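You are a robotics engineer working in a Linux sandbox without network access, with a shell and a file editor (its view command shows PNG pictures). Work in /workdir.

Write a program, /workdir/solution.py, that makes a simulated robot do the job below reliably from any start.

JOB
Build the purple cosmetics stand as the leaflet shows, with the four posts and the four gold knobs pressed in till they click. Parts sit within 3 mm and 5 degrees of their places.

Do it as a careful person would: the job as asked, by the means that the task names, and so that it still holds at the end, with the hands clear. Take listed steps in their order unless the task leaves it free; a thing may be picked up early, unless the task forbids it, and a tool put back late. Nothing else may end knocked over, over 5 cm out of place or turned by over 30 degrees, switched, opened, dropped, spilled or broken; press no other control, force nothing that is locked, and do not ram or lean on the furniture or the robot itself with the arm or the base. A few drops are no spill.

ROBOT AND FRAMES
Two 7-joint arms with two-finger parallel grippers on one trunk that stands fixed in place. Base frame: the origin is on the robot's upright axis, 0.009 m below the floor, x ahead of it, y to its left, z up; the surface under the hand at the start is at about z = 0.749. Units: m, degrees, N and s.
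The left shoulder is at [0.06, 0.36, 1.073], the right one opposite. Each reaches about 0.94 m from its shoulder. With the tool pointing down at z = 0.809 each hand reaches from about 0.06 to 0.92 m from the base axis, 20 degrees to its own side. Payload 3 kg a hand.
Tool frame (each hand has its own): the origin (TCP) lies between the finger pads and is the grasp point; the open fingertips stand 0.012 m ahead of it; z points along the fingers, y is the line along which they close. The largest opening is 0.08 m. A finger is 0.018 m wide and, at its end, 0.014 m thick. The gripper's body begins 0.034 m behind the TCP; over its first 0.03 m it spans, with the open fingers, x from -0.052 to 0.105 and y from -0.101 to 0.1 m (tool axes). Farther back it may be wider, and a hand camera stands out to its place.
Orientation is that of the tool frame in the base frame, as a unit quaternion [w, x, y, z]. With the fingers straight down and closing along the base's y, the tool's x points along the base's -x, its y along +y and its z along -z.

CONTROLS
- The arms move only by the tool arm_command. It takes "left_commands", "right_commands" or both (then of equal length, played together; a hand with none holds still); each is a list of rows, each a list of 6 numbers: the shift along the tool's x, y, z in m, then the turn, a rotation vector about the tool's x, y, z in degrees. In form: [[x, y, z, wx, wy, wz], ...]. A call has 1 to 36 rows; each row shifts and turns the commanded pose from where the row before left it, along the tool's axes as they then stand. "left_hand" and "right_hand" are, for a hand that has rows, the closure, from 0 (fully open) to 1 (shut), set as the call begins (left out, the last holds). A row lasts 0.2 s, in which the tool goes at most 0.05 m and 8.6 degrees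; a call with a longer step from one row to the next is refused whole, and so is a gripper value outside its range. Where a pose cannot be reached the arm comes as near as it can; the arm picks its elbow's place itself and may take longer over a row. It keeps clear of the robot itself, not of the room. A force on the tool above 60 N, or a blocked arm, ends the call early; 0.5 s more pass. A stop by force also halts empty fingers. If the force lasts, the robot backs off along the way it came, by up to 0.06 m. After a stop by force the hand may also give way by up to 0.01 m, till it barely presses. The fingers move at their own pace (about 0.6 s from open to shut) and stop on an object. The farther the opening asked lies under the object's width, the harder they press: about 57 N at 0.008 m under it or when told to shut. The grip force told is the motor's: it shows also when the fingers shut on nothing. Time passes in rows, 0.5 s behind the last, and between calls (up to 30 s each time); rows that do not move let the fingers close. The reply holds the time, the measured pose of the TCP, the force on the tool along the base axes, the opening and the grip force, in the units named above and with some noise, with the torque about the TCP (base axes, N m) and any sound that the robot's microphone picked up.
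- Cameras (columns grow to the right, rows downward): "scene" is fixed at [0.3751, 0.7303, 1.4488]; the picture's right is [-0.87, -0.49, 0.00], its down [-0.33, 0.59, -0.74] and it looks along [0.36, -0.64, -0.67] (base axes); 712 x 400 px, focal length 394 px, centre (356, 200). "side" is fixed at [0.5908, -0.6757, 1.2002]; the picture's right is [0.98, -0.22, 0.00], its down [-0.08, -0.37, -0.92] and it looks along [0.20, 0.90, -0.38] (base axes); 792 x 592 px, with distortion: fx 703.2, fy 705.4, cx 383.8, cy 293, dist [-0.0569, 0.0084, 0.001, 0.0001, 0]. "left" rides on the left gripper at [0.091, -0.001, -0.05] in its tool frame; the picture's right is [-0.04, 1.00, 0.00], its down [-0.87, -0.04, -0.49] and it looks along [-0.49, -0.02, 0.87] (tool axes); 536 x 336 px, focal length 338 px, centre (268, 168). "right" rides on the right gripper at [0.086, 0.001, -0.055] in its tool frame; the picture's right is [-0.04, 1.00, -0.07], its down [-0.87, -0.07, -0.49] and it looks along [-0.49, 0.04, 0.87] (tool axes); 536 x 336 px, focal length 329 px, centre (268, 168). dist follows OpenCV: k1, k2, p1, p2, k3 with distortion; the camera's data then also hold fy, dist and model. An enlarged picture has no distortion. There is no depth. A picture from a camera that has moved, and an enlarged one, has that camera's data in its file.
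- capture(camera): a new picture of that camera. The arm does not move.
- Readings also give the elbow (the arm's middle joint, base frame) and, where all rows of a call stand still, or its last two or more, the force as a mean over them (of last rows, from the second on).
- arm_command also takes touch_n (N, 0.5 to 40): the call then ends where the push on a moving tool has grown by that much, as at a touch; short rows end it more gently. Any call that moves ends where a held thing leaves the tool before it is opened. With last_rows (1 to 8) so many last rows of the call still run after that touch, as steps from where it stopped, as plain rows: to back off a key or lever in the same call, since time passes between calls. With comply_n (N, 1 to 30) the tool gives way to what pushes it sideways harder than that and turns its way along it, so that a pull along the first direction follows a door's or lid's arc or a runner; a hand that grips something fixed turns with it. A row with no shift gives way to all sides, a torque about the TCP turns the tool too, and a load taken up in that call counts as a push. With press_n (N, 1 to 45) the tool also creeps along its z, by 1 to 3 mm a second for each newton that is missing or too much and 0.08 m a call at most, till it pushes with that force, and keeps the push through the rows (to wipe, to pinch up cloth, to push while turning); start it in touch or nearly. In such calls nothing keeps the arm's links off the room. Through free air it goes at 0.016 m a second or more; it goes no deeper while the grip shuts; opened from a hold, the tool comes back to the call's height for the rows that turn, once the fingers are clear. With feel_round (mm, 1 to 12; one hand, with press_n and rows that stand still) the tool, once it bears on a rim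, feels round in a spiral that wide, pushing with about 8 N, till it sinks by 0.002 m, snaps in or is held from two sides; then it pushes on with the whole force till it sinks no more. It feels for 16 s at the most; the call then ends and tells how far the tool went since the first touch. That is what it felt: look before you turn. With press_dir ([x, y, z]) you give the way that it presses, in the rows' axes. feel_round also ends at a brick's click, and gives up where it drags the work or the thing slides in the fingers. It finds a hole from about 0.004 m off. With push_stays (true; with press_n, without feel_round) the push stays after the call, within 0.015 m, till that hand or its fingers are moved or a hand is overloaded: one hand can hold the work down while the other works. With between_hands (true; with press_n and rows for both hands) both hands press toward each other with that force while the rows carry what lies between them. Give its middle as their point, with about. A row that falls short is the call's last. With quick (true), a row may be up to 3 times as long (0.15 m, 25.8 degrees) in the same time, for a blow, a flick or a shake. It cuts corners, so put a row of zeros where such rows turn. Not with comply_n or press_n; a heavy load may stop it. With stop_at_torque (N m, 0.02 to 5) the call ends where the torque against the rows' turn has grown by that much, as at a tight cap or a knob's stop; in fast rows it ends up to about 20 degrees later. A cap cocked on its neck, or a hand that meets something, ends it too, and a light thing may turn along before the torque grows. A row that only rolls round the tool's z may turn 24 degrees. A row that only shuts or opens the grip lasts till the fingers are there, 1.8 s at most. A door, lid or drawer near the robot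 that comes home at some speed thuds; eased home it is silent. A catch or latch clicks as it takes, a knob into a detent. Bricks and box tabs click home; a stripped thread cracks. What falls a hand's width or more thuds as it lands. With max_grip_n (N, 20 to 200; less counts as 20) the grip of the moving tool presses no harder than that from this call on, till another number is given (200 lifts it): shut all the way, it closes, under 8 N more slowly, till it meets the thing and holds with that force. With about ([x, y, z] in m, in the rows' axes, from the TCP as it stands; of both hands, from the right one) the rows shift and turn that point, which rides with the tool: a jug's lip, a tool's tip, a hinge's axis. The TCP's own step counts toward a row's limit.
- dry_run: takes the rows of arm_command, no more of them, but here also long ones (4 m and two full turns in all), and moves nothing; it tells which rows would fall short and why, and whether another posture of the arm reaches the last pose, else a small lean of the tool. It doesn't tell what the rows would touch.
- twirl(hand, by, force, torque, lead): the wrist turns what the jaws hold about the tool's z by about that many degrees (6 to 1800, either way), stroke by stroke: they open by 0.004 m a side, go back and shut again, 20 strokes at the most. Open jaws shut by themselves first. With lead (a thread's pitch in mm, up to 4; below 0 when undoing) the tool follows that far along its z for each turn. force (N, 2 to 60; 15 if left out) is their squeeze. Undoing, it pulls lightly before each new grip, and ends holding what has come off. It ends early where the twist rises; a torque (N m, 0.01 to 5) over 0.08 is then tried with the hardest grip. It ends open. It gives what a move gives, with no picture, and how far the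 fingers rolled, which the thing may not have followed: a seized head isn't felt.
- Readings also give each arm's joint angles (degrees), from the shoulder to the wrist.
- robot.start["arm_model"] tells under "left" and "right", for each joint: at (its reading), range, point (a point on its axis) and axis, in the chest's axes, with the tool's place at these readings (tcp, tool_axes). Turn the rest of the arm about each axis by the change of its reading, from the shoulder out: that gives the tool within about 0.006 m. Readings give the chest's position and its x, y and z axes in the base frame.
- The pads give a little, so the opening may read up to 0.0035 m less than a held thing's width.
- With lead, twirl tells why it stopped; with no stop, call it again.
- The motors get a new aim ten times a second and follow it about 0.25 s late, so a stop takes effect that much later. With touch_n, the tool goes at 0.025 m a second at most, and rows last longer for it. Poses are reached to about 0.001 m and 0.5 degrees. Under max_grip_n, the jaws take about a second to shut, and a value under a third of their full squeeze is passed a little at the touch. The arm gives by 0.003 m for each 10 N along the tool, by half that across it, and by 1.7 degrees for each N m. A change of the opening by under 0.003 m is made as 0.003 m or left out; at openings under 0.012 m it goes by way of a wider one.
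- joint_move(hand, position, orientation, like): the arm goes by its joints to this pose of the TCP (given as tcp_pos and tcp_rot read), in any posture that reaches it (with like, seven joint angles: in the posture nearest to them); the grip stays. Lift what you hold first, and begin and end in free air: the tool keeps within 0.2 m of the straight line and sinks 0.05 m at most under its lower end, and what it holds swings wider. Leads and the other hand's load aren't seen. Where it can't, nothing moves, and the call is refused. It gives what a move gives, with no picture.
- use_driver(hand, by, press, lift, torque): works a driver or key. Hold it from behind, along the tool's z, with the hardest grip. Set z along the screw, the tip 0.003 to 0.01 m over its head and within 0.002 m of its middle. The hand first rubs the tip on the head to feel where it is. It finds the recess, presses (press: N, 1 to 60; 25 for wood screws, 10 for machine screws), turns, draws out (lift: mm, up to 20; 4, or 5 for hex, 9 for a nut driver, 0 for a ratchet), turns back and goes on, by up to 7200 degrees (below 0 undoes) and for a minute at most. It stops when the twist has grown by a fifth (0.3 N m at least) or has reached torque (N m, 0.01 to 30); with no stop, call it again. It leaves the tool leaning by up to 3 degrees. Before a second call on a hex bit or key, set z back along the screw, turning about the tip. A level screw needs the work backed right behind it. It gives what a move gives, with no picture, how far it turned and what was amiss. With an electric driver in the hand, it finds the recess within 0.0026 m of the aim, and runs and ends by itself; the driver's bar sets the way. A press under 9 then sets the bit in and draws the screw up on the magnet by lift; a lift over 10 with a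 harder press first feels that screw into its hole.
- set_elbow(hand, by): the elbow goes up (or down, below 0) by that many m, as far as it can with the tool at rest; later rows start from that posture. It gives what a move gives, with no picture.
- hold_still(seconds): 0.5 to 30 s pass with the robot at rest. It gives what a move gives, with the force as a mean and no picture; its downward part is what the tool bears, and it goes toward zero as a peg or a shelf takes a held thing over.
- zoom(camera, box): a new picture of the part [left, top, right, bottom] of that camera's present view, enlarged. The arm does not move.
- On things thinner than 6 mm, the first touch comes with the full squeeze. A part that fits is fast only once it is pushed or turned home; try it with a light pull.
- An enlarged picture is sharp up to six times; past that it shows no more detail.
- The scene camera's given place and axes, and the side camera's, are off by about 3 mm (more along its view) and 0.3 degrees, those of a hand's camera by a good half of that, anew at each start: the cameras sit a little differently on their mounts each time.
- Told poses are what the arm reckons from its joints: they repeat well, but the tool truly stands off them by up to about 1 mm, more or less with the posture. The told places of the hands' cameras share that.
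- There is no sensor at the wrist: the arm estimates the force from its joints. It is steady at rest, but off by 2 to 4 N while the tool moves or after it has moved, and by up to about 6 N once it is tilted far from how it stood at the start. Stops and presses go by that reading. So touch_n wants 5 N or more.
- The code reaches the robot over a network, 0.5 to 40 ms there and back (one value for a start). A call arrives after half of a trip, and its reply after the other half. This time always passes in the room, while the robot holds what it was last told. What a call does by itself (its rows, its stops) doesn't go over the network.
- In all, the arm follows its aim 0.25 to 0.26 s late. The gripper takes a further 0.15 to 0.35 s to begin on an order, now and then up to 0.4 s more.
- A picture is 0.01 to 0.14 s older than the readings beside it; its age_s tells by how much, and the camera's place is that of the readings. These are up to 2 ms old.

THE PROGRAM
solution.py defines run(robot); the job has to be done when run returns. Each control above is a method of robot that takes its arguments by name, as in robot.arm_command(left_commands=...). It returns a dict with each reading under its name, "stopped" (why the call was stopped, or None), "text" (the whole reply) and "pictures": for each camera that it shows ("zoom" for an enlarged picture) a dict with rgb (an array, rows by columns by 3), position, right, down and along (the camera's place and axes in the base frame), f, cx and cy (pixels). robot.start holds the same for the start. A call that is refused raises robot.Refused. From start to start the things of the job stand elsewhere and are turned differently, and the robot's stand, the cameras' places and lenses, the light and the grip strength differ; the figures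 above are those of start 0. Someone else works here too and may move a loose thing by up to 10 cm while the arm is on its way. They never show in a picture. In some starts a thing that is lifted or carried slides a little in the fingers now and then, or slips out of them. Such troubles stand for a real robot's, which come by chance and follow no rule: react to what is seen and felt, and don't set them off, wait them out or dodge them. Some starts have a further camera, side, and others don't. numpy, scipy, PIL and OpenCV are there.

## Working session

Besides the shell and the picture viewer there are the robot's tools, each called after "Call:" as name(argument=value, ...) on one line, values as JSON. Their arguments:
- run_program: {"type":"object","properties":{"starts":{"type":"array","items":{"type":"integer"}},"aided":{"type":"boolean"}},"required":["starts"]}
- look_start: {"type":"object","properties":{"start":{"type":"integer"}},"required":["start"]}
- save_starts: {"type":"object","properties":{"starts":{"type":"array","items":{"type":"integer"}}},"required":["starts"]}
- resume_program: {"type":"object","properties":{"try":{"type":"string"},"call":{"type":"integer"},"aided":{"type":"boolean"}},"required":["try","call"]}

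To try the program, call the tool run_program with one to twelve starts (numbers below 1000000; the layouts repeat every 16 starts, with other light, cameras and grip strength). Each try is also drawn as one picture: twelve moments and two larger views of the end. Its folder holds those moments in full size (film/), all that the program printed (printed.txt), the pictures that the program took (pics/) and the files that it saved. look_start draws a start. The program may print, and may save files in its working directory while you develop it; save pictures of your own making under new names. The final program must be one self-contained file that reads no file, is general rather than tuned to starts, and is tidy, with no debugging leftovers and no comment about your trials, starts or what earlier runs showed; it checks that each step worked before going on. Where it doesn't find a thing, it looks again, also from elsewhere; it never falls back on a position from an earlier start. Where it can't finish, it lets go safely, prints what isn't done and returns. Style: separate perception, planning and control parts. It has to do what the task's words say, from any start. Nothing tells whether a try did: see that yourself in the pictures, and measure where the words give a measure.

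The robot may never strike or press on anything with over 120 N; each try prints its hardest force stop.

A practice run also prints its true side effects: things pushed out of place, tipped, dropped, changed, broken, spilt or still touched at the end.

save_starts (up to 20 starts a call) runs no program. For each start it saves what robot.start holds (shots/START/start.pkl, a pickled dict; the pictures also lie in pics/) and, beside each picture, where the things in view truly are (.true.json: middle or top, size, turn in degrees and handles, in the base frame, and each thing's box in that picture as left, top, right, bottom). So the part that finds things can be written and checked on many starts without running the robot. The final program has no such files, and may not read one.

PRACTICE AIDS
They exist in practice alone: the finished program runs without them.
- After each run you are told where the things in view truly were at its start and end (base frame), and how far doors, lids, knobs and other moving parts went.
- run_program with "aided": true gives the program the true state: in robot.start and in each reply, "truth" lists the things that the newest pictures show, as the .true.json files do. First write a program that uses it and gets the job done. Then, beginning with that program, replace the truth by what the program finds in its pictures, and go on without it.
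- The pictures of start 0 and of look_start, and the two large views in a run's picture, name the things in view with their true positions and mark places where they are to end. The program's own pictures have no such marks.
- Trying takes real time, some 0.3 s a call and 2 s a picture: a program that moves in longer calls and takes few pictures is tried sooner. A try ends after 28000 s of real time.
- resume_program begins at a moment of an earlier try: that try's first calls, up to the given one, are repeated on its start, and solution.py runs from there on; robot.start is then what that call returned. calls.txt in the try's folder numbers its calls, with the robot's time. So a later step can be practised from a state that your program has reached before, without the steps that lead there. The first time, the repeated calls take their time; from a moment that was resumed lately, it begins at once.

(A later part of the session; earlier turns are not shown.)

```bash
cd /workdir; cat src/a_geometry.py src/d_motion.py
```

```text
"""Builds the cosmetics stand: four posts into the dark shelf, the light shelf on them, four knobs on top.

Geometry    poses, and solid models of the parts and of the hand
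Perception  finds those models in the pictures and fits them to the edges there
Planning    chooses arms, grasps, viewpoints, places and paths that are in reach and clear
Control     moves the arms, grips, presses and takes pictures
Task        the leaflet's steps, each checked and tried again if it went wrong

Lengths are in metres, except in the models' tables (mm). A pose is a 4 x 4 matrix in the base frame.
"""
from collections import Counter
from contextlib import suppress
from dataclasses import dataclass, field, replace
from functools import cached_property, lru_cache
from itertools import product

import cv2
import numpy as np
from scipy import ndimage
from scipy.linalg import block_diag
from scipy.spatial.transform import Rotation

# ======================================================================================================
# Geometry
# ======================================================================================================

MM = 0.001
DEG = np.pi / 180
X, Y, Z = np.eye(3)


def norm(v):
    return np.linalg.norm(v, axis=-1)


def unit(v):
    return v / np.maximum(norm(v), 1e-12)[..., None]


def heading(angle):
    """The level unit vector(s) at this angle from the x axis."""
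    return np.stack([np.cos(angle), np.sin(angle), np.zeros_like(angle)], -1)


def bearing(v):
    return np.arctan2(v[..., 1], v[..., 0])


def wrap(angle):
    return (angle + np.pi) % (2 * np.pi) - np.pi


def grid(*axes):
    return np.stack(np.meshgrid(*axes, indexing="ij"), -1).reshape(-1, len(axes)).astype(float)


def span(half, step):
    n = int(half / step + 1e-6)
    return np.arange(-n, n + 1) * step


def shift(v):
    v = np.asarray(v, float)
    pose = np.tile(np.eye(4), v.shape[:-1] + (1, 1))
    pose[..., :3, 3] = v
    return pose


def turn(axis, angle=1.0):
    """Pose(s) turned by the rotation vector axis * angle."""
    v = np.asarray(angle, float)[..., None] * axis
    pose = np.tile(np.eye(4), v.shape[:-1] + (1, 1))
    pose[..., :3, :3] = Rotation.from_rotvec(v.reshape(-1, 3)).as_matrix().reshape(v.shape[:-1] + (3, 3))
    return pose


def rotvec(pose):
    return Rotation.from_matrix(pose[..., :3, :3]).as_rotvec()


def swing(a, b):
    """The shortest rotation vector that takes unit vector a to b."""
    axis = np.cross(a, b)
    return unit(axis) * np.arctan2(norm(axis), np.sum(a * b, -1))[..., None]


def about(point, pose):
    return shift(point) @ pose @ shift(-point)


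def inverse(pose):
    return np.linalg.inv(pose)


def origin(pose):
    return pose[..., :3, 3]


def pose_gap(a, b):
    """How far two poses are apart, at a hand's width from their origins."""
    error = inverse(a) @ b
    return norm(origin(error)) + 0.1 * norm(rotvec(error))


def apply(pose, points):
    """Points through one pose, or (n, 3) points through each of many."""
    moved = np.asarray(points) @ np.swapaxes(pose[..., :3, :3], -1, -2)
    return moved + (origin(pose) if pose.ndim == 2 else origin(pose)[..., None, :])


def line(a, b, spacing):
    n = max(1, int(round(norm(b - a) / spacing)))
    return a + (np.arange(n)[:, None] + 0.5) / n * (b - a)


def spokes(radius, spacing):
    n = max(8, int(2 * np.pi * radius / spacing))
    return heading(np.arange(n) * 2 * np.pi / n)


def segment_distance(a, b, points):
    """Distances (m, n) from m segments a-b to n points."""
    along, offset = (b - a)[:, None], points - a[:, None]
    t = np.clip(np.sum(offset * along, -1) / np.sum(along * along, -1), 0, 1)
    return norm(offset - t[..., None] * along)


class Shape:
    """A solid made of boxes and of turned pieces whose axes run along z.

    turned: (x, y, [(radius, z), ...] from the foot up);  boxes: (x0, x1, y0, y1, z0, z1);
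    holes: (x, y, (radius, z) of the mouth, (radius, z) where the bore begins).
    """

    def __init__(self, name, colour=None, turned=(), boxes=(), holes=()):
        self.name, self.colour = name, colour
        self.boxes = np.reshape(boxes, (-1, 3, 2)) * MM
        self.rims = np.reshape([(x, y, *p) for x, y, profile in turned for p in profile], (-1, 4)) * MM
        self.cones = np.reshape([(x, y, *a, *b) for x, y, profile in turned
                                 for a, b in zip(profile, profile[1:]) if b[1] > a[1]], (-1, 6)) * MM
        self.holes = np.reshape([(x, y, *mouth, *bore) for x, y, mouth, bore in holes], (-1, 6)) * MM

    @lru_cache(maxsize=None)
    def surface(self, spacing):
        """Points all over the surface."""
        points = []
        for a, b in zip(self.rims, self.rims[1:]):
            if np.all(a[:2] == b[:2]):
                points += [(x, y, z) + r * spokes(r, spacing)
                           for x, y, r, z in np.linspace(a, b, int(norm(b - a) / spacing) + 2)]
        for box in self.boxes:
            ticks = [np.linspace(a, b, int((b - a) / spacing) + 2) for a, b in box]
            points += [grid(*ticks[:k], box[k], *ticks[k + 1:]) for k in range(3)]
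        return np.unique(np.concatenate(points), axis=0)

    @property
    def skin(self):
        return self.surface(9 * MM)

    @property
    def round(self):
        return not len(self.boxes)

    @cached_property
    def middle(self):
        return Z * (self.skin[:, 2].min() + self.skin[:, 2].max()) / 2

    def distance(self, points):
        """About how far points lie outside the solid (below 0: inside)."""
        x, y, z = np.moveaxis(points, -1, 0)
        gaps = [[np.abs(v - (a + b) / 2) - (b - a) / 2 for v, (a, b) in zip((x, y, z), box.tolist())]
                for box in self.boxes]
        gaps += [[np.hypot(x - cx, y - cy) - max(r0, r1), np.abs(z - (z0 + z1) / 2) - (z1 - z0) / 2]
                 for cx, cy, r0, z0, r1, z1 in self.cones.tolist()]
        return np.min([np.sqrt(sum(np.maximum(g, 0) ** 2 for g in gap)) + np.minimum(np.max(gap, 0), 0)
                       for gap in gaps], 0)

    def blocks(self, eye, points, slack=0.08 * MM):
        """Whether the solid, shrunk by slack, lies between the eye and each point."""
        ray = points - eye
        ray = np.where(np.abs(ray) < 1e-9, 1e-9, ray)[:, None]
        ends = [(self.boxes[..., k] + s - eye) / ray for k, s in enumerate((slack, -slack))]
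        in_box = np.maximum(np.minimum(*ends).max(-1), 0) < np.minimum(np.maximum(*ends).min(-1), 1)
        x, y, r0, z0, r1, z1 = self.cones.T
        dx, dy, dz = np.moveaxis(ray, -1, 0)
        ends = (z0 + slack - eye[2]) / dz, (z1 - slack - eye[2]) / dz
        first, last = np.maximum(np.minimum(*ends), 0), np.minimum(np.maximum(*ends), 1)
        slope = (r1 - r0) / (z1 - z0)
        ex, ey, er = eye[0] - x, eye[1] - y, r0 - slack + slope * (eye[2] - z0)
        a, b = dx ** 2 + dy ** 2 - (slope * dz) ** 2, ex * dx + ey * dy - er * slope * dz
        nearest = np.clip(-b / np.where(np.abs(a) < 1e-12, 1e-12, a), first, last)
        depth = np.min([a * t * t + 2 * b * t for t in (first, nearest, last)], 0) + ex ** 2 + ey ** 2 - er ** 2
        return in_box.any(1) | ((first < last) & (depth < 0)).any(1)

    def edges(self, eye, spacing, with_boxes):
        """Points and tangents of the edges and outlines that face the eye, hidden ones too."""
        pieces = [np.zeros((2, 0, 3))]
        for x, y, r, z in np.concatenate([self.rims, self.holes[:, :4]]):
            out = spokes(r, spacing)
            pieces.append(((x, y, z) + r * out, np.cross(Z, out)))
        for x, y, mouth, level, r, z in self.holes:
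            out = spokes(r, spacing)
            ray = eye - (x, y, z) - r * out
            through = norm((r * out + ray * (level - z) / ray[:, 2:])[:, :2]) < mouth - 0.5 * MM
            if z != level:
                pieces.append(((x, y, z) + r * out[through], np.cross(Z, out[through])))
        segments = []
        for x, y, r0, z0, r1, z1 in self.cones:
            to_eye = eye - (x, y, z0)
            cosine = (r0 + (r1 - r0) / (z1 - z0) * to_eye[2]) / max(norm(to_eye[:2]), 1e-9)
            if abs(cosine) < 1:
                for out in heading(bearing(to_eye) + np.arccos(cosine) * np.array([-1, 1])):
                    segments.append(((x, y, z0) + r0 * out, (x, y, z1) + r1 * out))
        for box in self.boxes if with_boxes else ():
            corners = grid(*box)
            segments += [(corners[i], corners[i + k]) for i in range(8) for k in (2, 4)
                         if not i & k and norm(corners[i + k] - corners[i]) > 0.03]
        for a, b in segments:
            points = line(a, b, spacing)
            pieces.append((points, np.tile(unit(b - a), (len(points), 1))))
        return [np.concatenate(column) for column in zip(*pieces)]


@dataclass(eq=False)
class Body:
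    """A shape at a pose and size."""
    shape: Shape
    pose: np.ndarray
    scale: float = 1.0

    def at(self, local):
        return apply(self.pose, np.asarray(local) * self.scale)

    def local(self, points):
        return (points - origin(self.pose)) @ self.pose[:3, :3] / self.scale

    def moved(self, motion):
        return replace(self, pose=motion @ self.pose)

    def blocks(self, eye, points, slack=0.08 * MM):
        return self.shape.blocks(self.local(eye), self.local(points), slack)

    def distance(self, points):
        return self.shape.distance(self.local(points)) * self.scale

    @property
    def centre(self):
        return self.at(self.shape.middle)

    @property
    def axis(self):
        return self.pose[:3, 2]

    @property
    def tilt(self):
        return np.arccos(np.clip(self.axis[2], -1, 1))

    @property
    def skin(self):
        return self.at(self.shape.skin)


def motion_between(body, pose):
    """The least motion that takes the body to the pose, or to one in which it looks the same."""
    if body.shape.round:
        return shift(origin(pose)) @ turn(swing(body.axis, pose[:3, 2])) @ shift(-origin(body.pose))
    return pose @ turn(Z, np.pi * (pose[:3, 0] @ body.pose[:3, 0] < 0)) @ inverse(body.pose)


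# The kit at its usual size; the size at hand is measured.
CORNERS = [(93.7, 55.8), (-93.7, 55.8), (-93.7, -55.8), (93.7, -55.8)]
POST_PROFILE = [(6, 0), (7, 1), (7, 16), (9, 16), (9, 106), (5.5, 106), (5.5, 146), (3.5, 148)]
KNOB_PROFILE = [(11, 0), (11, 16), (8.5, 21), (3, 24)]
SOCKET_PROFILE = [(12, 0), (12, 32)]
TRAY = [(-84, 84, 54, 58, 0, 27), (-84, 84, -58, -54, 0, 27), (92, 96, -46, 46, 0, 27),
        (-96, -92, -46, 46, 0, 27), (-2, 2, -56, 56, 0, 27), (-92, 92, -54, 54, 0, 4)]

POST = Shape("post", "white", turned=[(0, 0, POST_PROFILE)])
KNOB = Shape("knob", "gold", turned=[(0, 0, KNOB_PROFILE)], holes=[(0, 0, (7.4, 0), (5.8, 1.5))])
BOTTOM = Shape("bottom shelf", "purple", [(x, y, SOCKET_PROFILE) for x, y in CORNERS], TRAY,
               [(x, y, (8.6, 32), (7.1, 30.5)) for x, y in CORNERS])
TOP = Shape("top shelf", "purple", [(x, y, SOCKET_PROFILE) for x, y in CORNERS], TRAY,
            [(x, y, (6, 32), (6, 32)) for x, y in CORNERS])
BOARD = Shape("board", "wood", boxes=[(-275, 275, -165, 165, 0, 14)])
RINGS = Shape("the board's rings", turned=[(x, y, [(15, 14), (15, 26), (8, 26)]) for x in (160, 230) for y in (0, 80)])

# The gripper with its camera, in the tool frame. A finger: (half width, from, to outward of its pad, from, to in z).
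FINGER = [(9, 0, 14, -8, 12), (10, 5, 21, -22, -8), (11, 0, 27, -36, -22)]
HAND_BOXES = [(-22, 22, -102, 102, -64, -32), (-32, 32, -104, 104, -128, -64), (-53, -20, -16, 16, -84, -38),
              (74, 108, -24, 24, -62, -40), (74, 120, -24, 24, -84, -54), (30, 80, -12, 12, -104, -66),
              (-43, 43, -45, 0, -155, -103), (-37, 37, -94, -45, -150, -103)]
WRIST = (0, 0, [(52, -290), (52, -165), (46, -165), (46, -103)])


@lru_cache(maxsize=None)
def hand_shape(opening_mm, whole):
    boxes = [(-w, w, *sorted((s * (opening_mm / 2 + a), s * (opening_mm / 2 + b))), z0, z1)
             for w, a, b, z0, z1 in FINGER for s in (-1, 1)]
    return Shape("hand", boxes=boxes + HAND_BOXES, turned=[WRIST]) if whole else Shape("fingers", boxes=boxes)


def hand(pose, opening):
    return Body(hand_shape(round(opening / MM), True), pose)


def fingers(pose, opening):
    return Body(hand_shape(round(opening / MM), False), pose)


# The leaflet's order: each part's shape, and the place of its foot from the bottom shelf's.
SEATS = [(shape, np.array(place) * MM) for shape, places in (
    (POST, [(x, y, 16) for x, y in CORNERS]), (TOP, [(0, 0, 122)]), (KNOB, [(x, y, 154) for x, y in CORNERS]))
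    for place in places]
TOP_SEAT = 4
KNOB_SEATS = range(TOP_SEAT + 1, len(SEATS))
TALLEST = 0.175     # about the height of the whole stand


@dataclass
class Scene:
    """What is known of the things on the table. A part in a hand is not among them."""
    board: Body
    bottom: Body
    loose: list = field(default_factory=list)
    seated: set = field(default_factory=set)        # the seats that have a part on them
    home: set = field(default_factory=set)          # those where it is all the way in

    def seat(self, number):
        """The part of this seat as it is to end."""
        shape, place = SEATS[number]
        return Body(shape, self.bottom.pose @ shift(place * self.bottom.scale), self.bottom.scale)

    def bodies(self, *without):
        """All but the board itself, and but these bodies or seat numbers."""
        parts = [body for body in (self.bottom, *self.loose) if body and body not in without]
        return [replace(self.board, shape=RINGS), *parts, *[self.seat(n) for n in self.seated if n not in without]]

    def lacks(self, shape, held):
        """How many parts of this shape are neither seated, nor loose, nor among the held shapes."""
        free_seats = sum(s is shape and n not in self.seated for n, (s, _) in enumerate(SEATS))
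        return free_seats - sum(body.shape is shape for body in self.loose) - held.count(shape)

    def due(self):
        """The seats of the leaflet's present step that are not done."""
        undone = [n for n in range(len(SEATS)) if n not in self.home]
        return [n for n in undone if SEATS[n][0] is SEATS[undone[0]][0]]


# ======================================================================================================
# Planning: reach, clearance and paths
# ======================================================================================================

DOWN = np.diag([-1.0, 1, -1, 1])        # fingers straight down, closing along y
AT_TOOL = np.eye(4)                     # the tool's pose in its own frame
ELBOW_UP = np.array([0, 20, 0, 100, 0, 60, 0]) * DEG
# Joint angles within which the arm keeps its elbow up, and those where it is also far from any singular posture.
WORKING_RANGE = np.array([(-99, 99), (-69, 99), (-99, 99), (29, 169), (-119, 119), (-8, 169), (-360, 360)]) * DEG
EASY_RANGE = np.array([(-60, 60), (-30, 60), (-60, 60), (72, 130), (-80, 80), (44, 130), (-360, 360)]) * DEG
TRAVEL_MARGIN = 0.024       # beside and under a travelling hand
SLIDE_MARGIN = {POST: 0.032, KNOB: 0.008, BOTTOM: 0.02, TOP: 0.02}      # more under a load, which may slide down
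ARM_MARGIN = 0.02           # between the two arms
LIMB_RADIUS = 0.06          # of the balls that stand for the forearm


def tool_pose(way):
    """The pose for way = (x, y, z, lean as a rotation vector, yaw)."""
    return shift(way[..., :3]) @ turn(way[..., 3:6]) @ turn(Z, way[..., 6]) @ DOWN


def lean_of(pose):
    return np.arccos(np.clip(-pose[..., 2, 2], -1, 1))


class Kinematics:
    """One arm, with its elbow up."""

    def __init__(self, model, chest, tool):
        self.points = apply(chest, model["point"])
        self.axes = unit(np.array(model["axis"]) @ chest[:3, :3].T)
        self.readings, self.limits, self.tool = np.radians(model["at"]), np.radians(model["range"]), tool
        self.wrist_sense = -np.sign(self.axes[6] @ tool[:3, 2])
        self.shoulder = self.points[0]
        self.parking = shift(self.shoulder + (0.42, 0.2 * np.sign(self.shoulder[1]), 0.05)) @ DOWN
        self.other_parked = self.envelope(self.parking[None])[0] * (1, -1, 1, 1, 1)
        self.shunned = []       # tool poses with which a step has failed

    def easy_yaw(self, position):
        """The yaw at which the last joint is in the middle of its range."""
        return bearing(position - self.shoulder) + self.wrist_sense * self.limits[6].mean()

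    def way(self, pose):
        """The inverse of tool_pose, with the yaw that the wrist can take."""
        lean = swing(-Z, pose[..., :3, 2])
        easy = self.easy_yaw(origin(pose))
        yaw = easy + wrap(bearing(-(turn(-lean) @ pose)[..., :3, 0]) - easy)
        return np.concatenate([origin(pose), lean, yaw[..., None]], -1)

    def forward(self, joints):
        """For rows of joint angles: the tool's poses, and the joints' points and axes."""
        motion, points, axes = np.tile(np.eye(4), (len(joints), 1, 1)), [], []
        for point, axis, angle in zip(self.points, self.axes, (joints - self.readings).T):
            points.append(motion[:, :3, :3] @ point + origin(motion))
            axes.append(motion[:, :3, :3] @ axis)
            motion = motion @ about(point, turn(axis, angle))
        return motion @ self.tool, np.stack(points, 1), np.stack(axes, 1)

    def solve(self, poses):
        """Joint angles for the poses, and whether the poses are met."""
        azimuth = bearing(origin(poses) - self.shoulder)
        joints = np.tile(ELBOW_UP, (len(poses), 1))
        joints[:, 0] = azimuth * np.sign(self.axes[0, 2])
        joints[:, 6] = (self.way(poses)[:, 6] - azimuth) * self.wrist_sense
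        for _ in range(12):
            tool, points, axes = self.forward(joints)
            error = np.hstack([origin(poses) - origin(tool), 0.3 * rotvec(poses @ inverse(tool))])
            if norm(error).max() < 0.2 * MM:
                break
            rates = np.concatenate([np.cross(axes, origin(tool)[:, None] - points), 0.3 * axes], -1)
            rates[:, 2] = 0
            step = rates @ np.linalg.solve(np.swapaxes(rates, 1, 2) @ rates + 1e-4 * np.eye(6), error[..., None])
            joints += step[..., 0] / np.maximum(1, np.abs(step).max(1) / 0.5)
        return joints, norm(error) < MM

    def strain(self, poses, spare=4 * DEG):
        """How awkward each pose is: 0 where it is easy, inf where a joint would have less than this angle to spare."""
        def room(ranges, from_limits):
            low, high = np.clip(ranges, self.limits[:, :1] + from_limits, self.limits[:, 1:] - from_limits).T
            return np.minimum(joints - low, high - joints).min(1)

        joints, met = self.solve(poses)
        beyond = np.maximum(0, -room(EASY_RANGE, 42 * DEG) / (30 * DEG))
        return np.where(met & (room(WORKING_RANGE, 5 * DEG) > spare), beyond ** 2 * np.maximum(1, beyond), np.inf)

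    def limb(self, poses):
        """Per pose, the centres of balls that cover the forearm from the elbow on; it widens toward the wrist."""
        _, points, axes = self.forward(self.solve(poses)[0])
        elbow, wrist, across = points[:, None, 3], points[:, None, 4], axes[:, None, 5]
        along, aside = grid(np.linspace(0, 1, 7), [-0.07, 0, 0.07]).T[..., None]
        return elbow + along * (wrist - elbow) + aside * along ** 2 * across

    def envelope(self, poses):
        """Per pose, the space of the forearm and the hand, and that which they need to rise to parking height.

        It is given as upright capsules: (x, y, z) of the lower end, radius, length.
        """
        limb = self.limb(poses)
        on_hand = np.array([(0, 0, -260, 60), (0, 0, -205, 70), (0, 0, -140, 60), (0, 70, -80, 62), (0, -70, -80, 62),
                            (0, 0, -80, 62), (0, 0, -20, 50), (95, 0, -62, 40)]) * MM
        radii = np.concatenate([np.full(limb.shape[1], LIMB_RADIUS), on_hand[:, 3]])
        lengths = np.maximum(0, origin(self.parking - poses)[:, 2:])
        return np.dstack([np.hstack([limb, apply(poses, on_hand[:, :3])]), *np.broadcast_arrays(radii, lengths)])


def gap_between(envelopes, other):
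    """For each envelope, its least distance from the other one."""
    apart = envelopes[..., None, :3] - other[:, :3]
    apart[..., 2] -= np.clip(apart[..., 2], -envelopes[..., None, 4], other[:, 4])
    return (norm(apart) - envelopes[..., None, 3] - other[:, 3]).min((-1, -2))


class Terrain:
    """The height of all that is on the table, as a map. What is clear of it can also rise straight up."""
    CELL, CORNER, CELLS = 2 * MM, np.array([0.1, -1.0]), (600, 1000)

    def __init__(self, height):
        self.height = np.broadcast_to(height, self.CELLS).astype(np.float32)
        self.widened = {}

    @classmethod
    def places(cls):
        return (grid(*map(range, cls.CELLS), [0]) * cls.CELL + (*cls.CORNER, 0)).reshape(*cls.CELLS, 3)

    @classmethod
    def cells(cls, points):
        return tuple(np.clip(np.rint((points[..., k] - cls.CORNER[k]) / cls.CELL).astype(int), 0, cls.CELLS[k] - 1)
                     for k in (0, 1))

    def with_bodies(self, bodies):
        terrain = Terrain(self.height)
        for body in bodies:
            points = body.at(body.shape.surface(1.3 * MM))
            np.maximum.at(terrain.height, self.cells(points), points[:, 2].astype(np.float32))
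        return terrain

    def headroom(self, points, margin):
        """How high each set of points is over the highest thing within a margin around it."""
        if margin not in self.widened:
            steps = span(margin + self.CELL / 2, self.CELL)
            disc = np.hypot(*np.meshgrid(steps, steps)) <= margin + self.CELL / 2
            self.widened[margin] = cv2.dilate(self.height, disc.astype(np.uint8))
        return (points[..., 2] - self.widened[margin][self.cells(points)]).min(-1)


def terrain_of(scene, *without):
    """The scene as a terrain. The leaflet's place behind the board, and the next table, are kept free."""
    places = Terrain.places()
    along, across, _ = np.moveaxis(scene.board.local(places) * scene.board.scale, -1, 0)
    behind = across - BOARD.boxes[0, 1, 1] * scene.board.scale
    leaflet = np.clip(2 * behind, 0, 0.275) * (np.abs(along) < 0.28)
    height = ground(scene.board, places) + np.maximum(leaflet, 0.275 * (np.abs(along) > 0.54))
    return Terrain(height).with_bodies(scene.bodies(*without))


def limb_underside(kinematics, poses):
    """Per pose, points on the underside of the forearm."""
    around, down = grid(range(0, 360, 30), [0, 30, 55, 80]).T * DEG
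    underside = LIMB_RADIUS * (heading(around) * np.cos(down)[:, None] - np.sin(down)[:, None] * Z)
    return (kinematics.limb(poses)[:, :, None] + underside).reshape(len(poses), -1, 3)


def limb_room(kinematics, poses, terrain):
    """How high the forearm is over the terrain for each pose."""
    return terrain.headroom(limb_underside(kinematics, poses), 14 * MM)


def lift_needed(kinematics, poses, opening, load, terrain, margin=TRAVEL_MARGIN):
    """How far over each pose the tool has to be to travel, with this margin to the sides."""
    rooms = [limb_room(kinematics, poses, terrain), terrain.headroom(apply(poses, hand(AT_TOOL, opening).skin), margin)]
    if load:
        rooms.append(terrain.headroom(apply(poses, load.skin), margin) - SLIDE_MARGIN[load.shape])
    return np.maximum(0, TRAVEL_MARGIN - np.min(rooms, 0))


def rising_strain(kinematics, poses, opening, load, terrain):
    """How awkward it is to rise from each pose till the tool is free to travel."""
    lifts = lift_needed(kinematics, poses, opening, load, terrain)[:, None] + 0.01
    return kinematics.strain(shift(lifts * Z) @ poses, spare=2 * DEG)


def route(arm, goal, terrain, other_arm):
    """Ways (see tool_pose) from straight over the tool to straight over the goal, or None if there are none.

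    They may begin out of the working range or too near the other arm, but do not lead there.
    """
    kinematics, start = arm.kinematics, arm.pose
    first, last = kinematics.way(start), kinematics.way(goal)
    length = norm((last - first)[:3]) + 0.13 * norm((last - first)[3:])
    share = np.linspace(0, 1, 4 + int(length / 0.01))[:, None]
    if gap_between(kinematics.envelope(goal[None]), other_arm)[0] < ARM_MARGIN:
        return None
    for margin in (TRAVEL_MARGIN, 0.008):
        options = []
        for bend in square(0.14, 0.07) * min(1, length / 0.3):
            ways = first + share * (last - first)
            ways[:, :3] += 4 * share * (1 - share) * bend
            needed = ways[:, 2] + lift_needed(kinematics, tool_pose(ways), arm.opening, arm.load, terrain, margin)
            hill = np.minimum(np.maximum.accumulate(needed), np.maximum.accumulate(needed[::-1])[::-1])
            ways[:, 2] = ndimage.uniform_filter1d(ndimage.maximum_filter1d(hill, 5), 5, mode="nearest")
            options.append((ways[:, 2].max() + 0.4 * norm(bend), ways))
        for _, ways in sorted(options, key=lambda option: option[0]):
            poses = tool_pose(ways)
            strain = kinematics.strain(poses, spare=0)
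            strain = strain[np.isfinite(strain).argmax():]
            if strain.max() < max(strain[0], strain[-1], 1.2) + 1:
                gaps = gap_between(kinematics.envelope(np.concatenate([[start], poses])), other_arm)
                if np.all(gaps > np.minimum(np.maximum.accumulate(gaps), ARM_MARGIN) - 0.005):
                    return ways
    return None
```

```bash
cd /workdir; cat src/g_task.py
```

```text
# ======================================================================================================
# Task: getting about and looking
# ======================================================================================================

CLOSE, WIDE = (0.3, 0.4, 0.52), (0.48, 0.6)       # distances to look from
SEEN = 0.4                                        # the least quality of a fit that counts


class Bench:
    """The two arms over the table, and what they have seen of it."""

    def __init__(self, robot):
        self.link = Link(robot)
        self.arms = [Arm(self.link, side) for side in ("left", "right")]
        self.scene = None
        self.in_doubt = True        # whether things may be elsewhere than the scene has them
        self.confirmed = []         # the loose parts that were seen closely, and not touched since

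    def other(self, arm):
        return self.arms[arm is self.arms[0]]

    def nearest(self, body):
        return min(self.arms, key=lambda arm: norm(arm.kinematics.shoulder - body.centre))

    def terrain(self, arm):
        """What the arm has to stay over.

        Till the table is found it keeps about as high as it began; in doubt, over all parts if it can get that high.
        """
        if not self.scene:
            return Terrain(min(origin(either.kinematics.tool)[2] for either in self.arms) - 0.044)
        known = terrain_of(self.scene)
        if self.in_doubt:
            wary = Terrain(np.maximum(known.height, top_of(self.scene.board) + TALLEST))
            if np.isfinite(rising_strain(arm.kinematics, arm.pose[None], arm.opening, arm.load, wary)[0]):
                return wary
        return known

    def travel(self, arm, goal, make_way=True):
        """Brings the tool as close over the goal as is safe to travel. Returns whether there was a way."""
        self.unwind(arm)
        ways = route(arm, goal, self.terrain(arm), self.other(arm).envelope)
        if ways is None:
            return make_way and self.park(self.other(arm)) and self.travel(arm, goal, make_way=False)
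        stopped = arm.follow([arm.kinematics.way(arm.pose), ways[0]], ways)
        self.other(arm).check_load(stopped)
        if stopped:
            raise Setback(f"the {arm.side} arm was {stopped}")
        self.unwind(arm)
        arm.settle(tool_pose(ways[-1]), within=0.012)
        return True

    def unwind(self, arm):
        """The shoulder's joints wind up against each other over many moves; where there is room, this undoes it."""
        kinematics, joints = arm.kinematics, np.radians(arm.reading("joint angles"))
        wanted = kinematics.solve(arm.pose[None])[0][0]
        if np.abs(joints - wanted)[:3].max() > 35 * DEG:
            sway = kinematics.forward(np.linspace(joints, wanted, 12))[0]
            if (lift_needed(kinematics, sway, arm.opening, arm.load, self.terrain(arm)).max() < 0.01
                    and gap_between(kinematics.envelope(sway), self.other(arm).envelope).min() > ARM_MARGIN):
                with suppress(Setback):
                    arm.take_posture(wanted)

    def reach(self, arm, goal):
        if not self.travel(arm, goal):
            raise Setback(f"there is no clear way for the {arm.side} arm")

    def rise(self, arm):
        lift, = lift_needed(arm.kinematics, arm.pose[None], arm.opening, arm.load, self.terrain(arm), 0.008)
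        if lift > 0:
            arm.glide(shift(lift * Z) @ arm.pose, pace=0.012)

    def park(self, arm):
        parking = arm.kinematics.parking
        return arm.off(parking) < 0.02 or self.travel(arm, parking, make_way=False)

    def picture(self, arm, focus=None):
        other = self.other(arm)
        view = arm.picture(focus)
        return replace(view, screens=view.screens + [hand(other.pose, other.opening)])

    def look(self, arm, aims, distances, subjects, earlier, focus=None):
        """A view of the subjects (see viewpoints) from the best place that the arm can get to."""
        other = self.other(arm)
        subjects = [(points, [hand(other.pose, other.opening), *hiding]) for points, hiding in subjects]
        for pose in viewpoints(arm, aims, distances, subjects, earlier, self.terrain(arm), other.envelope)[:6]:
            if arm.off(pose) < MM or self.travel(arm, pose, make_way=False):
                break
        return self.picture(arm, focus)

    def close_views(self, arms, subjects, views=()):
        """The views given, and an enlarged one of the subjects by each of the arms."""
        points, views = np.concatenate([points for points, _ in subjects]), list(views)
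        middle = (points.min(0) + points.max(0)) / 2
        for arm in arms:
            views.append(self.look(arm, [middle], CLOSE, subjects, views, widened(points)))
        return views

    def crossed_views(self, arm, subjects):
        """A view of the subjects by this arm from where it is, and as many more as it takes to tell depth."""
        views, other = [self.picture(arm, widened(np.concatenate([points for points, _ in subjects])))], self.other(arm)
        for viewer in (other, other if arm.load else arm, other):
            view = self.close_views([viewer], subjects, views)[-1]
            if all(norm(view.eye - earlier.eye) > 0.02 for earlier in views):
                views.append(view)
            if all(seen_in_depth(points, views, hiding) for points, hiding in subjects):
                break
        return views

    def wide_views(self, earlier):
        """One more view of the table by each arm, of what the earlier ones show least."""
        if self.scene:
            middle, hiding = self.scene.board.pose @ shift(0.02 * Z), self.scene.bodies()
        else:
            middle, hiding = shift([0.74, 0, TABLE_HEIGHTS.mean()]) @ turn(Z, -np.pi / 2), []
        area = apply(middle, grid(span(0.48, 0.04), span(0.21, 0.03), [0]))
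        aims = apply(middle, grid(span(0.24, 0.12), [0], [0]))
        views = list(earlier)
        for arm in sorted(self.arms, key=lambda arm: origin(arm.pose)[2]):
            if not arm.load and arm.opening < FULL_OPENING - 0.005:
                arm.open_to(FULL_OPENING)
            view = self.look(arm, aims, WIDE, [(area, hiding)], views)
            views.append(replace(view, screens=view.screens + [a.load.moved(a.pose) for a in self.arms if a.load]))
        return views

    def get_bearings(self):
        """Finds the shelves and the board, and on them the kit's size and how the cameras sit and tint."""
        views, shelves = self.wide_views([]), []
        while len(shelves) < 2:
            if len(views) >= 8:
                raise Setback("the two shelves are not to be seen")
            views = self.wide_views(views)
            shelves = find_shelves(views, [shelf_level(views)], 1.0, 2)
        bottom, top = name_shelves(shelves, views)
        for arm in self.arms:
            own = [view for view in views if view.source == arm.side]
            arm.cast = colour_cast(own, bottom.at(grid(span(0.15, 0.01), span(0.11, 0.01), [0])), shelves)
            for view in own:
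                view.cast = arm.cast
        board = find_board(views, origin(bottom.pose)[2], bottom.scale, shelves)
        if not board:
            raise Setback("the board is not to be seen")
        self.scene = Scene(board, bottom, [top])
        for arm in self.arms:
            self.park(self.other(arm))
            views += self.close_views([arm] * 4, [(thinned(bottom.skin, 60), [])])
        fit = refine(bottom, views, freedom(scale=0.02), 0.008, [top], mount_doubt=MOUNT_DOUBT)
        board = find_board(fit.views[:-8], origin(fit.body.pose)[2], fit.body.scale, shelves)
        if not board or fit.quality < SEEN:
            self.scene = None
            raise Setback("the close views of the bottom shelf do not agree")
        for arm in self.arms:
            errors = fit.camera_errors[[view.source == arm.side for view in views]]
            arm.mount_error = arm.mount_error @ small_motion(errors.mean(0))
        self.scene = Scene(board, levelled(fit.body, board), [top])

    def survey(self):
        """Finds all the parts anew; while some are missing it looks again from other places."""
        if not self.scene:
            self.get_bearings()
        held = [arm.load.shape for arm in self.arms if arm.load]
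        views, dismissed, scene = self.wide_views([]), [], None
        while len(views) < 10 and (not scene or any(scene.lacks(shape, held) > 0 for shape in (POST, TOP, KNOB))):
            views = self.wide_views(views)
            scene = find_stand(views, self.scene, held)
            if scene:
                self.scene = scene
                self.find_loose_parts(views, held, dismissed)
        if not scene:
            raise Setback("the bottom shelf is not to be seen")
        self.in_doubt, self.confirmed = False, [part for part in self.confirmed if part in scene.loose]

    def find_loose_parts(self, views, held, dismissed):
        """Adds the posts and knobs to the scene. Only standing posts are plain from afar."""
        scene = self.scene
        for shape, find in ((POST, standing_posts), (POST, fallen_posts), (KNOB, likely_knobs)):
            wanted = scene.lacks(shape, held)
            guesses = find(views, scene.board, scene.bodies())[:wanted + 2] if wanted > 0 else []
            for guess in sorted(guesses, key=lambda guess: not same_part(guess, self.confirmed)):
                if scene.lacks(shape, held) > 0 and not same_part(guess, dismissed + scene.loose):
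                    part = guess if find is standing_posts else same_part(guess, self.confirmed) or self.inspect(guess)
                    (scene.loose if part else dismissed).append(part or guess)

    def inspect(self, guess):
        """A post or knob as close views show it, or None if there is none."""
        others, views = self.scene.bodies(), []
        nearest = self.nearest(guess)
        for arms in ([nearest, nearest], [self.other(nearest), nearest]):
            views = self.close_views(arms, [(thinned(guess.skin, 60), others)], views)
            fit = fit_closely(guess, views, self.scene.board, others)
            if not SEEN - 0.1 < fit.quality < SEEN + 0.22 and seen_in_depth(guess.skin, views, others):
                break
        if fit.quality < SEEN or not apart_from([fit], others) or not has_colour(fit.body, views, others):
            return None
        self.confirmed.append(squared(fit.body, self.scene.board))
        return self.confirmed[-1]

    def look_again(self, arm, part):
        """A loose part as this arm sees it from where it is, or from elsewhere if it is hidden from there."""
        others, views = self.scene.bodies(part), [self.picture(arm, widened(part.skin))]
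        if views[0].shows(part.skin, others).mean() < 0.4:
            views = self.close_views([self.other(arm), arm], [(thinned(part.skin, 60), others)])
        fit = track(part, views, others, freedom(height=1e-6, tilt=1e-6, yaw=4 * DEG))
        if fit.quality < SEEN or norm(fit.body.centre - part.centre) > 0.008:
            raise Setback(f"the {part.shape.name} is not where it was")
        return fit.body

    def view_seat(self, arm, seat, part):
        """Looks at a part at or over a seat, and fits the stand anew unless the hand hides it.

        Returns the views, set right by the stand, the seat's part as it is to end in them, and the bodies around.
        """
        scene = self.scene
        base = scene.seat(TOP_SEAT) if seat > TOP_SEAT else scene.bottom
        around = scene.bodies(TOP_SEAT if seat > TOP_SEAT else base, seat)
        rims = base.skin[norm((base.skin - origin(scene.seat(seat).pose))[:, :2]) < (0.02 if part.shape.round else 1)]
        subjects = (thinned(part.skin, 60), [base, *around]), (thinned(rims, 60), [part, *around])
        views = self.crossed_views(arm, subjects)
        if sum(len(outline(base, view, [part, *around]).local) for view in views) < 100:
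            return views, scene.seat(seat), [base, *around]
        fit = track(base, views, [part, *around], freedom(height=0.5 * MM, tilt=1e-6, yaw=3 * DEG))
        if fit.quality < SEEN:
            raise Setback("the stand is not where it was")
        motion = fit.body.pose @ inverse(base.pose)
        seen = fit.views, scene.seat(seat).moved(motion), [fit.body, *around]
        scene.bottom = levelled(scene.bottom.moved(motion), scene.board)
        return seen


# ======================================================================================================
# Task: the leaflet's steps
# ======================================================================================================

PRESS_N = 50
ENTRY = {POST: 0.016, TOP: 0.042, KNOB: 0.01}       # how far over its place a part begins to go on
HOVER = 0.013                                       # how far over that it is lined up
PROUD = 0.75 * MM                                   # a knob that stands higher than this may not be fast
CLICKS = len(SEATS) - 1                             # all but the top shelf click
PATIENCE = 40                                       # steps to get one more part home; a failed one counts thrice


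class Builder(Bench):
    """Takes the leaflet's steps one by one; after a setback it looks at everything anew and goes on from there."""

    def __init__(self, robot):
        super().__init__(robot)
        self.transfer = None        # that of the part in hand
        self.aim = None             # the arm and the tool pose that the present step works with
        self.site = None            # where the bottom shelf is to go
        self.site_ready = False
        self.clicked = set()
        self.silent_presses = Counter()

    def fetch(self, transfer):
        """Takes a part, after a last look at it from close by."""
        arm, part, scene = transfer.arm, transfer.part, self.scene
        self.confirmed = [body for body in self.confirmed if body is not part]
        self.aim = arm, transfer.grasp
        arm.open_to(transfer.hold.opening)
        if not self.travel(arm, transfer.grasp @ shift(-(0.06 if part.shape.round else 0.15) * Z)):
            self.reach(arm, transfer.grasp)
        grasp = motion_between(part, self.look_again(arm, part).pose) @ transfer.grasp
        self.reach(arm, grasp)
        if arm.lower(grasp) > 0.003:
            raise Setback(f"the {arm.side} hand met something on its way to the {part.shape.name}")
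        arm.grip()
        if not -0.004 < arm.opening - transfer.hold.width < 0.0025 or arm.opening < 1.5 * MM:
            arm.open_to(transfer.hold.opening)
            raise Setback(f"the {arm.side} hand did not get hold of the {part.shape.name}")
        arm.load, self.transfer = part.moved(inverse(transfer.grasp)), transfer
        if part is scene.bottom:
            scene.bottom = None
        else:
            scene.loose.remove(part)
        self.rise(arm)

    def release(self, arm):
        arm.open_to(self.transfer.hold.opening)
        self.rise(arm)

    def deliver(self, arm):
        """Brings the held part to its goal; if that can't be done as it is held now, to a place to rest."""
        planned = self.transfer.goal
        goal = self.carry(arm, [planned] if planned.seat is None else seat_goals(self.scene))
        pose = self.line_up(arm, goal) if goal else None
        if pose is None:
            self.shun_aim()
            self.put_aside(arm)
        elif goal.seat is None:
            self.set_down(arm, pose)
        else:
            self.insert(arm, pose, goal.seat)

    def carry(self, arm, goals):
        """Brings the held part over the best of the goals. Returns that one, or None if it can get to none."""
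        if not goals:
            return None
        cost, pose, goal = best_placing(arm, arm.load, self.transfer.hold, goals, terrain_of(self.scene))
        self.aim = arm, pose
        return goal if np.isfinite(cost) and self.travel(arm, pose) else None

    def put_aside(self, arm):
        """Sets the held part down at a free place; by touch alone if it can't be seen how it is held."""
        goal = self.carry(arm, resting_goals([arm], self.scene, arm.load.moved(arm.pose)))
        if not goal:
            raise Setback(f"there is nowhere to put the {arm.load.shape.name}")
        pose = self.line_up(arm, goal)
        if pose is None:
            self.set_down(arm, motion_between(arm.load.moved(arm.pose), goal.pose) @ arm.pose, leeway=0.05)
        else:
            self.set_down(arm, pose)

    def sight_load(self, arm, goal):
        """Sees how the part lies in the fingers and where its goal is.

        Returns the tool's pose with the part there, or None if the part can't be made out.
        """
        part = arm.load.moved(arm.pose)
        if goal.seat is None:
            target, around = goal, self.scene.bodies()
            views = self.crossed_views(arm, [(thinned(part.skin, 60), around)])
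        else:
            views, target, around = self.view_seat(arm, goal.seat, part)
        fit = fit_in_hand(part, arm.pose, views, around)
        if fit.quality < SEEN:
            return None
        arm.load = part.moved(inverse(arm.pose) @ motion_between(part, fit.body.pose))
        return motion_between(fit.body, target.pose) @ arm.pose

    def line_up(self, arm, goal):
        """Steers the held part by sight to just over its goal.

        Returns the tool's pose with the part there, or None if it has slid so that it takes a new plan.
        """
        height = HOVER + (0 if goal.seat is None else ENTRY[arm.load.shape])
        for _ in range(5):
            pose = self.sight_load(arm, goal)
            if pose is None:
                return None
            hover = shift(height * Z) @ pose
            if arm.off(hover) < 0.006:
                return pose
            if arm.off(shift(arm.height_over(pose) * Z) @ pose) > 0.01:
                if np.isinf(pose_costs(arm.kinematics, pose[None], arm.opening, self.terrain(arm), arm.load)[0]):
                    return None
                self.reach(arm, pose)
            if arm.lower(hover) > 0.004:
                raise Setback(f"something is in the way of the {arm.load.shape.name}")
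        raise Setback(f"the {arm.load.shape.name} does not stay over its place")

    def set_down(self, arm, pose, leeway=0.006):
        if arm.lower(shift(-0.001 * Z) @ pose) > leeway:
            raise Setback(f"something is in the way of the {arm.load.shape.name}")
        part = arm.load.moved(pose)
        if part.shape is BOTTOM:
            self.scene.bottom = part
        else:
            self.scene.loose.append(part)
        self.release(arm)
        self.in_doubt = True

    def insert(self, arm, home, seat):
        """Puts the held part, which is lined up over its seat, on it and presses it home."""
        shape = arm.load.shape
        unloaded, clicks = arm.force(), self.link.clicks
        on_rim = 0.7 * ENTRY[shape]
        if all(arm.lower(home) > on_rim for _ in range(2)):
            arm.feel_for_hole()
            if arm.height_over(home) > on_rim and self.link.clicks == clicks:
                raise Setback(f"the {shape.name} does not go onto its seat")
        if shape is TOP:
            arm.press(unloaded, 25 if arm.height_over(home) > 0.002 else 4, origin(home)[2] - 0.006)
        elif self.link.clicks == clicks:
            arm.press(unloaded, PRESS_N if lean_of(home) < 20 * DEG else 12, origin(home)[2] - 0.002)
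        self.scene.seated.add(seat)
        if self.link.clicks > clicks:
            self.clicked.add(seat)
        self.release(arm)
        self.check_seat(arm, seat)

    def check_seat(self, arm, seat):
        views, expected, around = self.view_seat(arm, seat, self.scene.seat(seat))
        fit = refine(expected, views, freedom(tilt=2 * DEG, yaw=2 * DEG), 0.004, around)
        if fit.quality < SEEN or norm(fit.body.centre - expected.centre) > 0.0025:
            raise Setback(f"the {expected.shape.name} does not look seated")
        if seat in KNOB_SEATS and (fit.body.centre - expected.centre)[2] > PROUD:
            self.clicked.discard(seat)

    def press_home(self, seat):
        """Presses a part that is on its seat, but has not clicked, with the fingertips."""
        plan = fingertip_pose(self.arms, self.scene, seat)
        if not plan:
            raise Setback(f"no hand reaches the {SEATS[seat][0].name} on its seat")
        arm, pose = self.aim = plan
        arm.open_to(0)
        self.reach(arm, shift(0.03 * Z) @ pose)
        unloaded, clicks = arm.force(), self.link.clicks
        arm.lower(pose)
        if self.link.clicks == clicks:
            arm.press(unloaded, PRESS_N + 5 * self.silent_presses[seat], origin(pose)[2] - 0.005)
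        if self.link.clicks > clicks:
            self.clicked.add(seat)
        elif abs(arm.height_over(pose)) < 0.0035:
            self.silent_presses[seat] += 1
        self.rise(arm)
        self.check_seat(arm, seat)

    def prepare_site(self):
        """Step 1: the bottom shelf lies flat on the board, in reach, with room to take the knobs around it."""
        scene, transfer = self.scene, None
        if self.site is None or norm(origin(self.site - scene.bottom.pose)) > 0.008:
            sites = building_sites(self.arms, scene)
            if sites and not np.allclose(sites[0].pose, scene.bottom.pose, atol=1e-3):
                transfer = plan_transfer(self.arms, scene, scene.bottom, sites[:12] + sites[12::20])
            self.site = transfer.goal.pose if transfer else scene.bottom.pose
        transfer = plan_clearing(self.arms, scene, self.site) or transfer
        if transfer:
            self.fetch(transfer)
        else:
            self.site_ready = True

    def fetch_next(self):
        """Takes a loose part of the present step: fallen ones first, while there is a choice of seats."""
        scene, goals = self.scene, seat_goals(self.scene)
        shape = SEATS[goals[0].seat][0]
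        parts = sorted((body for body in scene.loose if body.shape is shape),
                       key=lambda body: norm(self.nearest(body).kinematics.shoulder - body.centre))
        if not parts:
            raise Setback(f"a {shape.name} is not to be found")
        for plan, part in sorted(product((plan_transfer, plan_relay), parts), key=lambda way: way[1].tilt < 30 * DEG):
            transfer = plan(self.arms, scene, part, goals)
            if transfer:
                return self.fetch(transfer)
        for part in parts if shape.round else ():
            drag = plan_drag(self.arms, scene, part)
            if drag:
                return self.drag(drag)
        raise Setback(f"no hand can take a {shape.name} as it lies")

    def drag(self, drag):
        """Slides a thing along, so that a part which can't be taken comes free."""
        arm, self.confirmed = drag.arm, []
        self.aim = arm, drag.start
        arm.open_to(drag.opening)
        self.reach(arm, drag.start)
        if arm.lower(drag.start) > 0.003:
            raise Setback(f"the {arm.side} hand met something on its way down")
        if drag.opening > FORK:
            arm.grip()
        arm.glide(shift(drag.move) @ arm.pose, pace=0.003, touch_n=TOUCH_N)
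        if drag.opening > FORK:
            arm.open_to(drag.opening)
        else:
            arm.glide(shift(-0.005 * unit(drag.move)) @ arm.pose)
        self.in_doubt = True

    def step(self):
        """Does the next thing that is needed."""
        holder = next((arm for arm in self.arms if arm.load), None)
        if self.in_doubt:
            for arm in self.arms:
                self.rise(arm)
            self.survey()
        elif holder:
            self.deliver(holder)
        elif not self.site_ready:
            self.prepare_site()
        elif self.scene.seated - self.scene.home:
            self.press_home(min(self.scene.seated - self.scene.home))
        else:
            self.fetch_next()
        self.take_stock()

    def take_stock(self):
        """A part is home once it has clicked, or has twice borne the full force without going any deeper.

        If clicks are missing in the end, each knob is pressed once more, and with it its post.
        """
        scene, presses = self.scene, self.silent_presses
        self.clicked &= scene.seated
        scene.home = {seat for seat in scene.seated if seat in self.clicked or seat == TOP_SEAT or presses[seat] >= 2}
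        if len(scene.home) == len(SEATS) and self.link.clicks < CLICKS:
            scene.home -= {seat for seat in KNOB_SEATS if not presses[seat]}

    def undone(self):
        return [shape.name for n, (shape, _) in enumerate(SEATS) if not self.scene or n not in self.scene.home]

    def let_go(self, arm):
        """As a last resort, lowers what the hand still holds till it touches, and opens."""
        if arm.load:
            arm.lower(shift((origin(self.scene.board.pose) - origin(arm.pose)) * Z) @ arm.pose)
            self.release(arm)

    def stand_clear(self):
        """Leaves the hands empty and away from the work."""
        for arm in self.arms:
            if arm.load:
                self.attempt(self.put_aside, arm)
                self.attempt(self.let_go, arm)
        for action in (self.rise, self.park, self.park):
            for arm in self.arms:
                self.attempt(action, arm)

    def shun_aim(self):
        if self.aim:
            arm, pose = self.aim
            arm.kinematics.shunned.append(pose)

    def attempt(self, action, *arguments):
        """Returns whether the action went as planned. Pictures that leave nothing to compute with are a setback too."""
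        self.aim = None
        try:
            action(*arguments)
        except (Setback, ValueError) as setback:
            print(f"Setback: {setback}.")
            self.in_doubt = True
            self.shun_aim()
            return False
        return True

    def report(self):
        missing = ", ".join(f"{count} x {name}" for name, count in Counter(self.undone()).items())
        if missing:
            return f"Not done; still to be put on and pressed home: {missing}."
        if self.link.clicks < CLICKS:
            return f"All parts are on and were pressed hard, but only {self.link.clicks} of {CLICKS} clicked."
        return "The stand is built."

    def build(self):
        steps = Counter()
        try:
            while (left := len(self.undone())) and steps[left] < (PATIENCE if self.scene else PATIENCE / 4):
                steps[left] += 1 if self.attempt(self.step) else 3
        finally:
            self.stand_clear()
            print(self.report())


def run(robot):
    Builder(robot).build()
```

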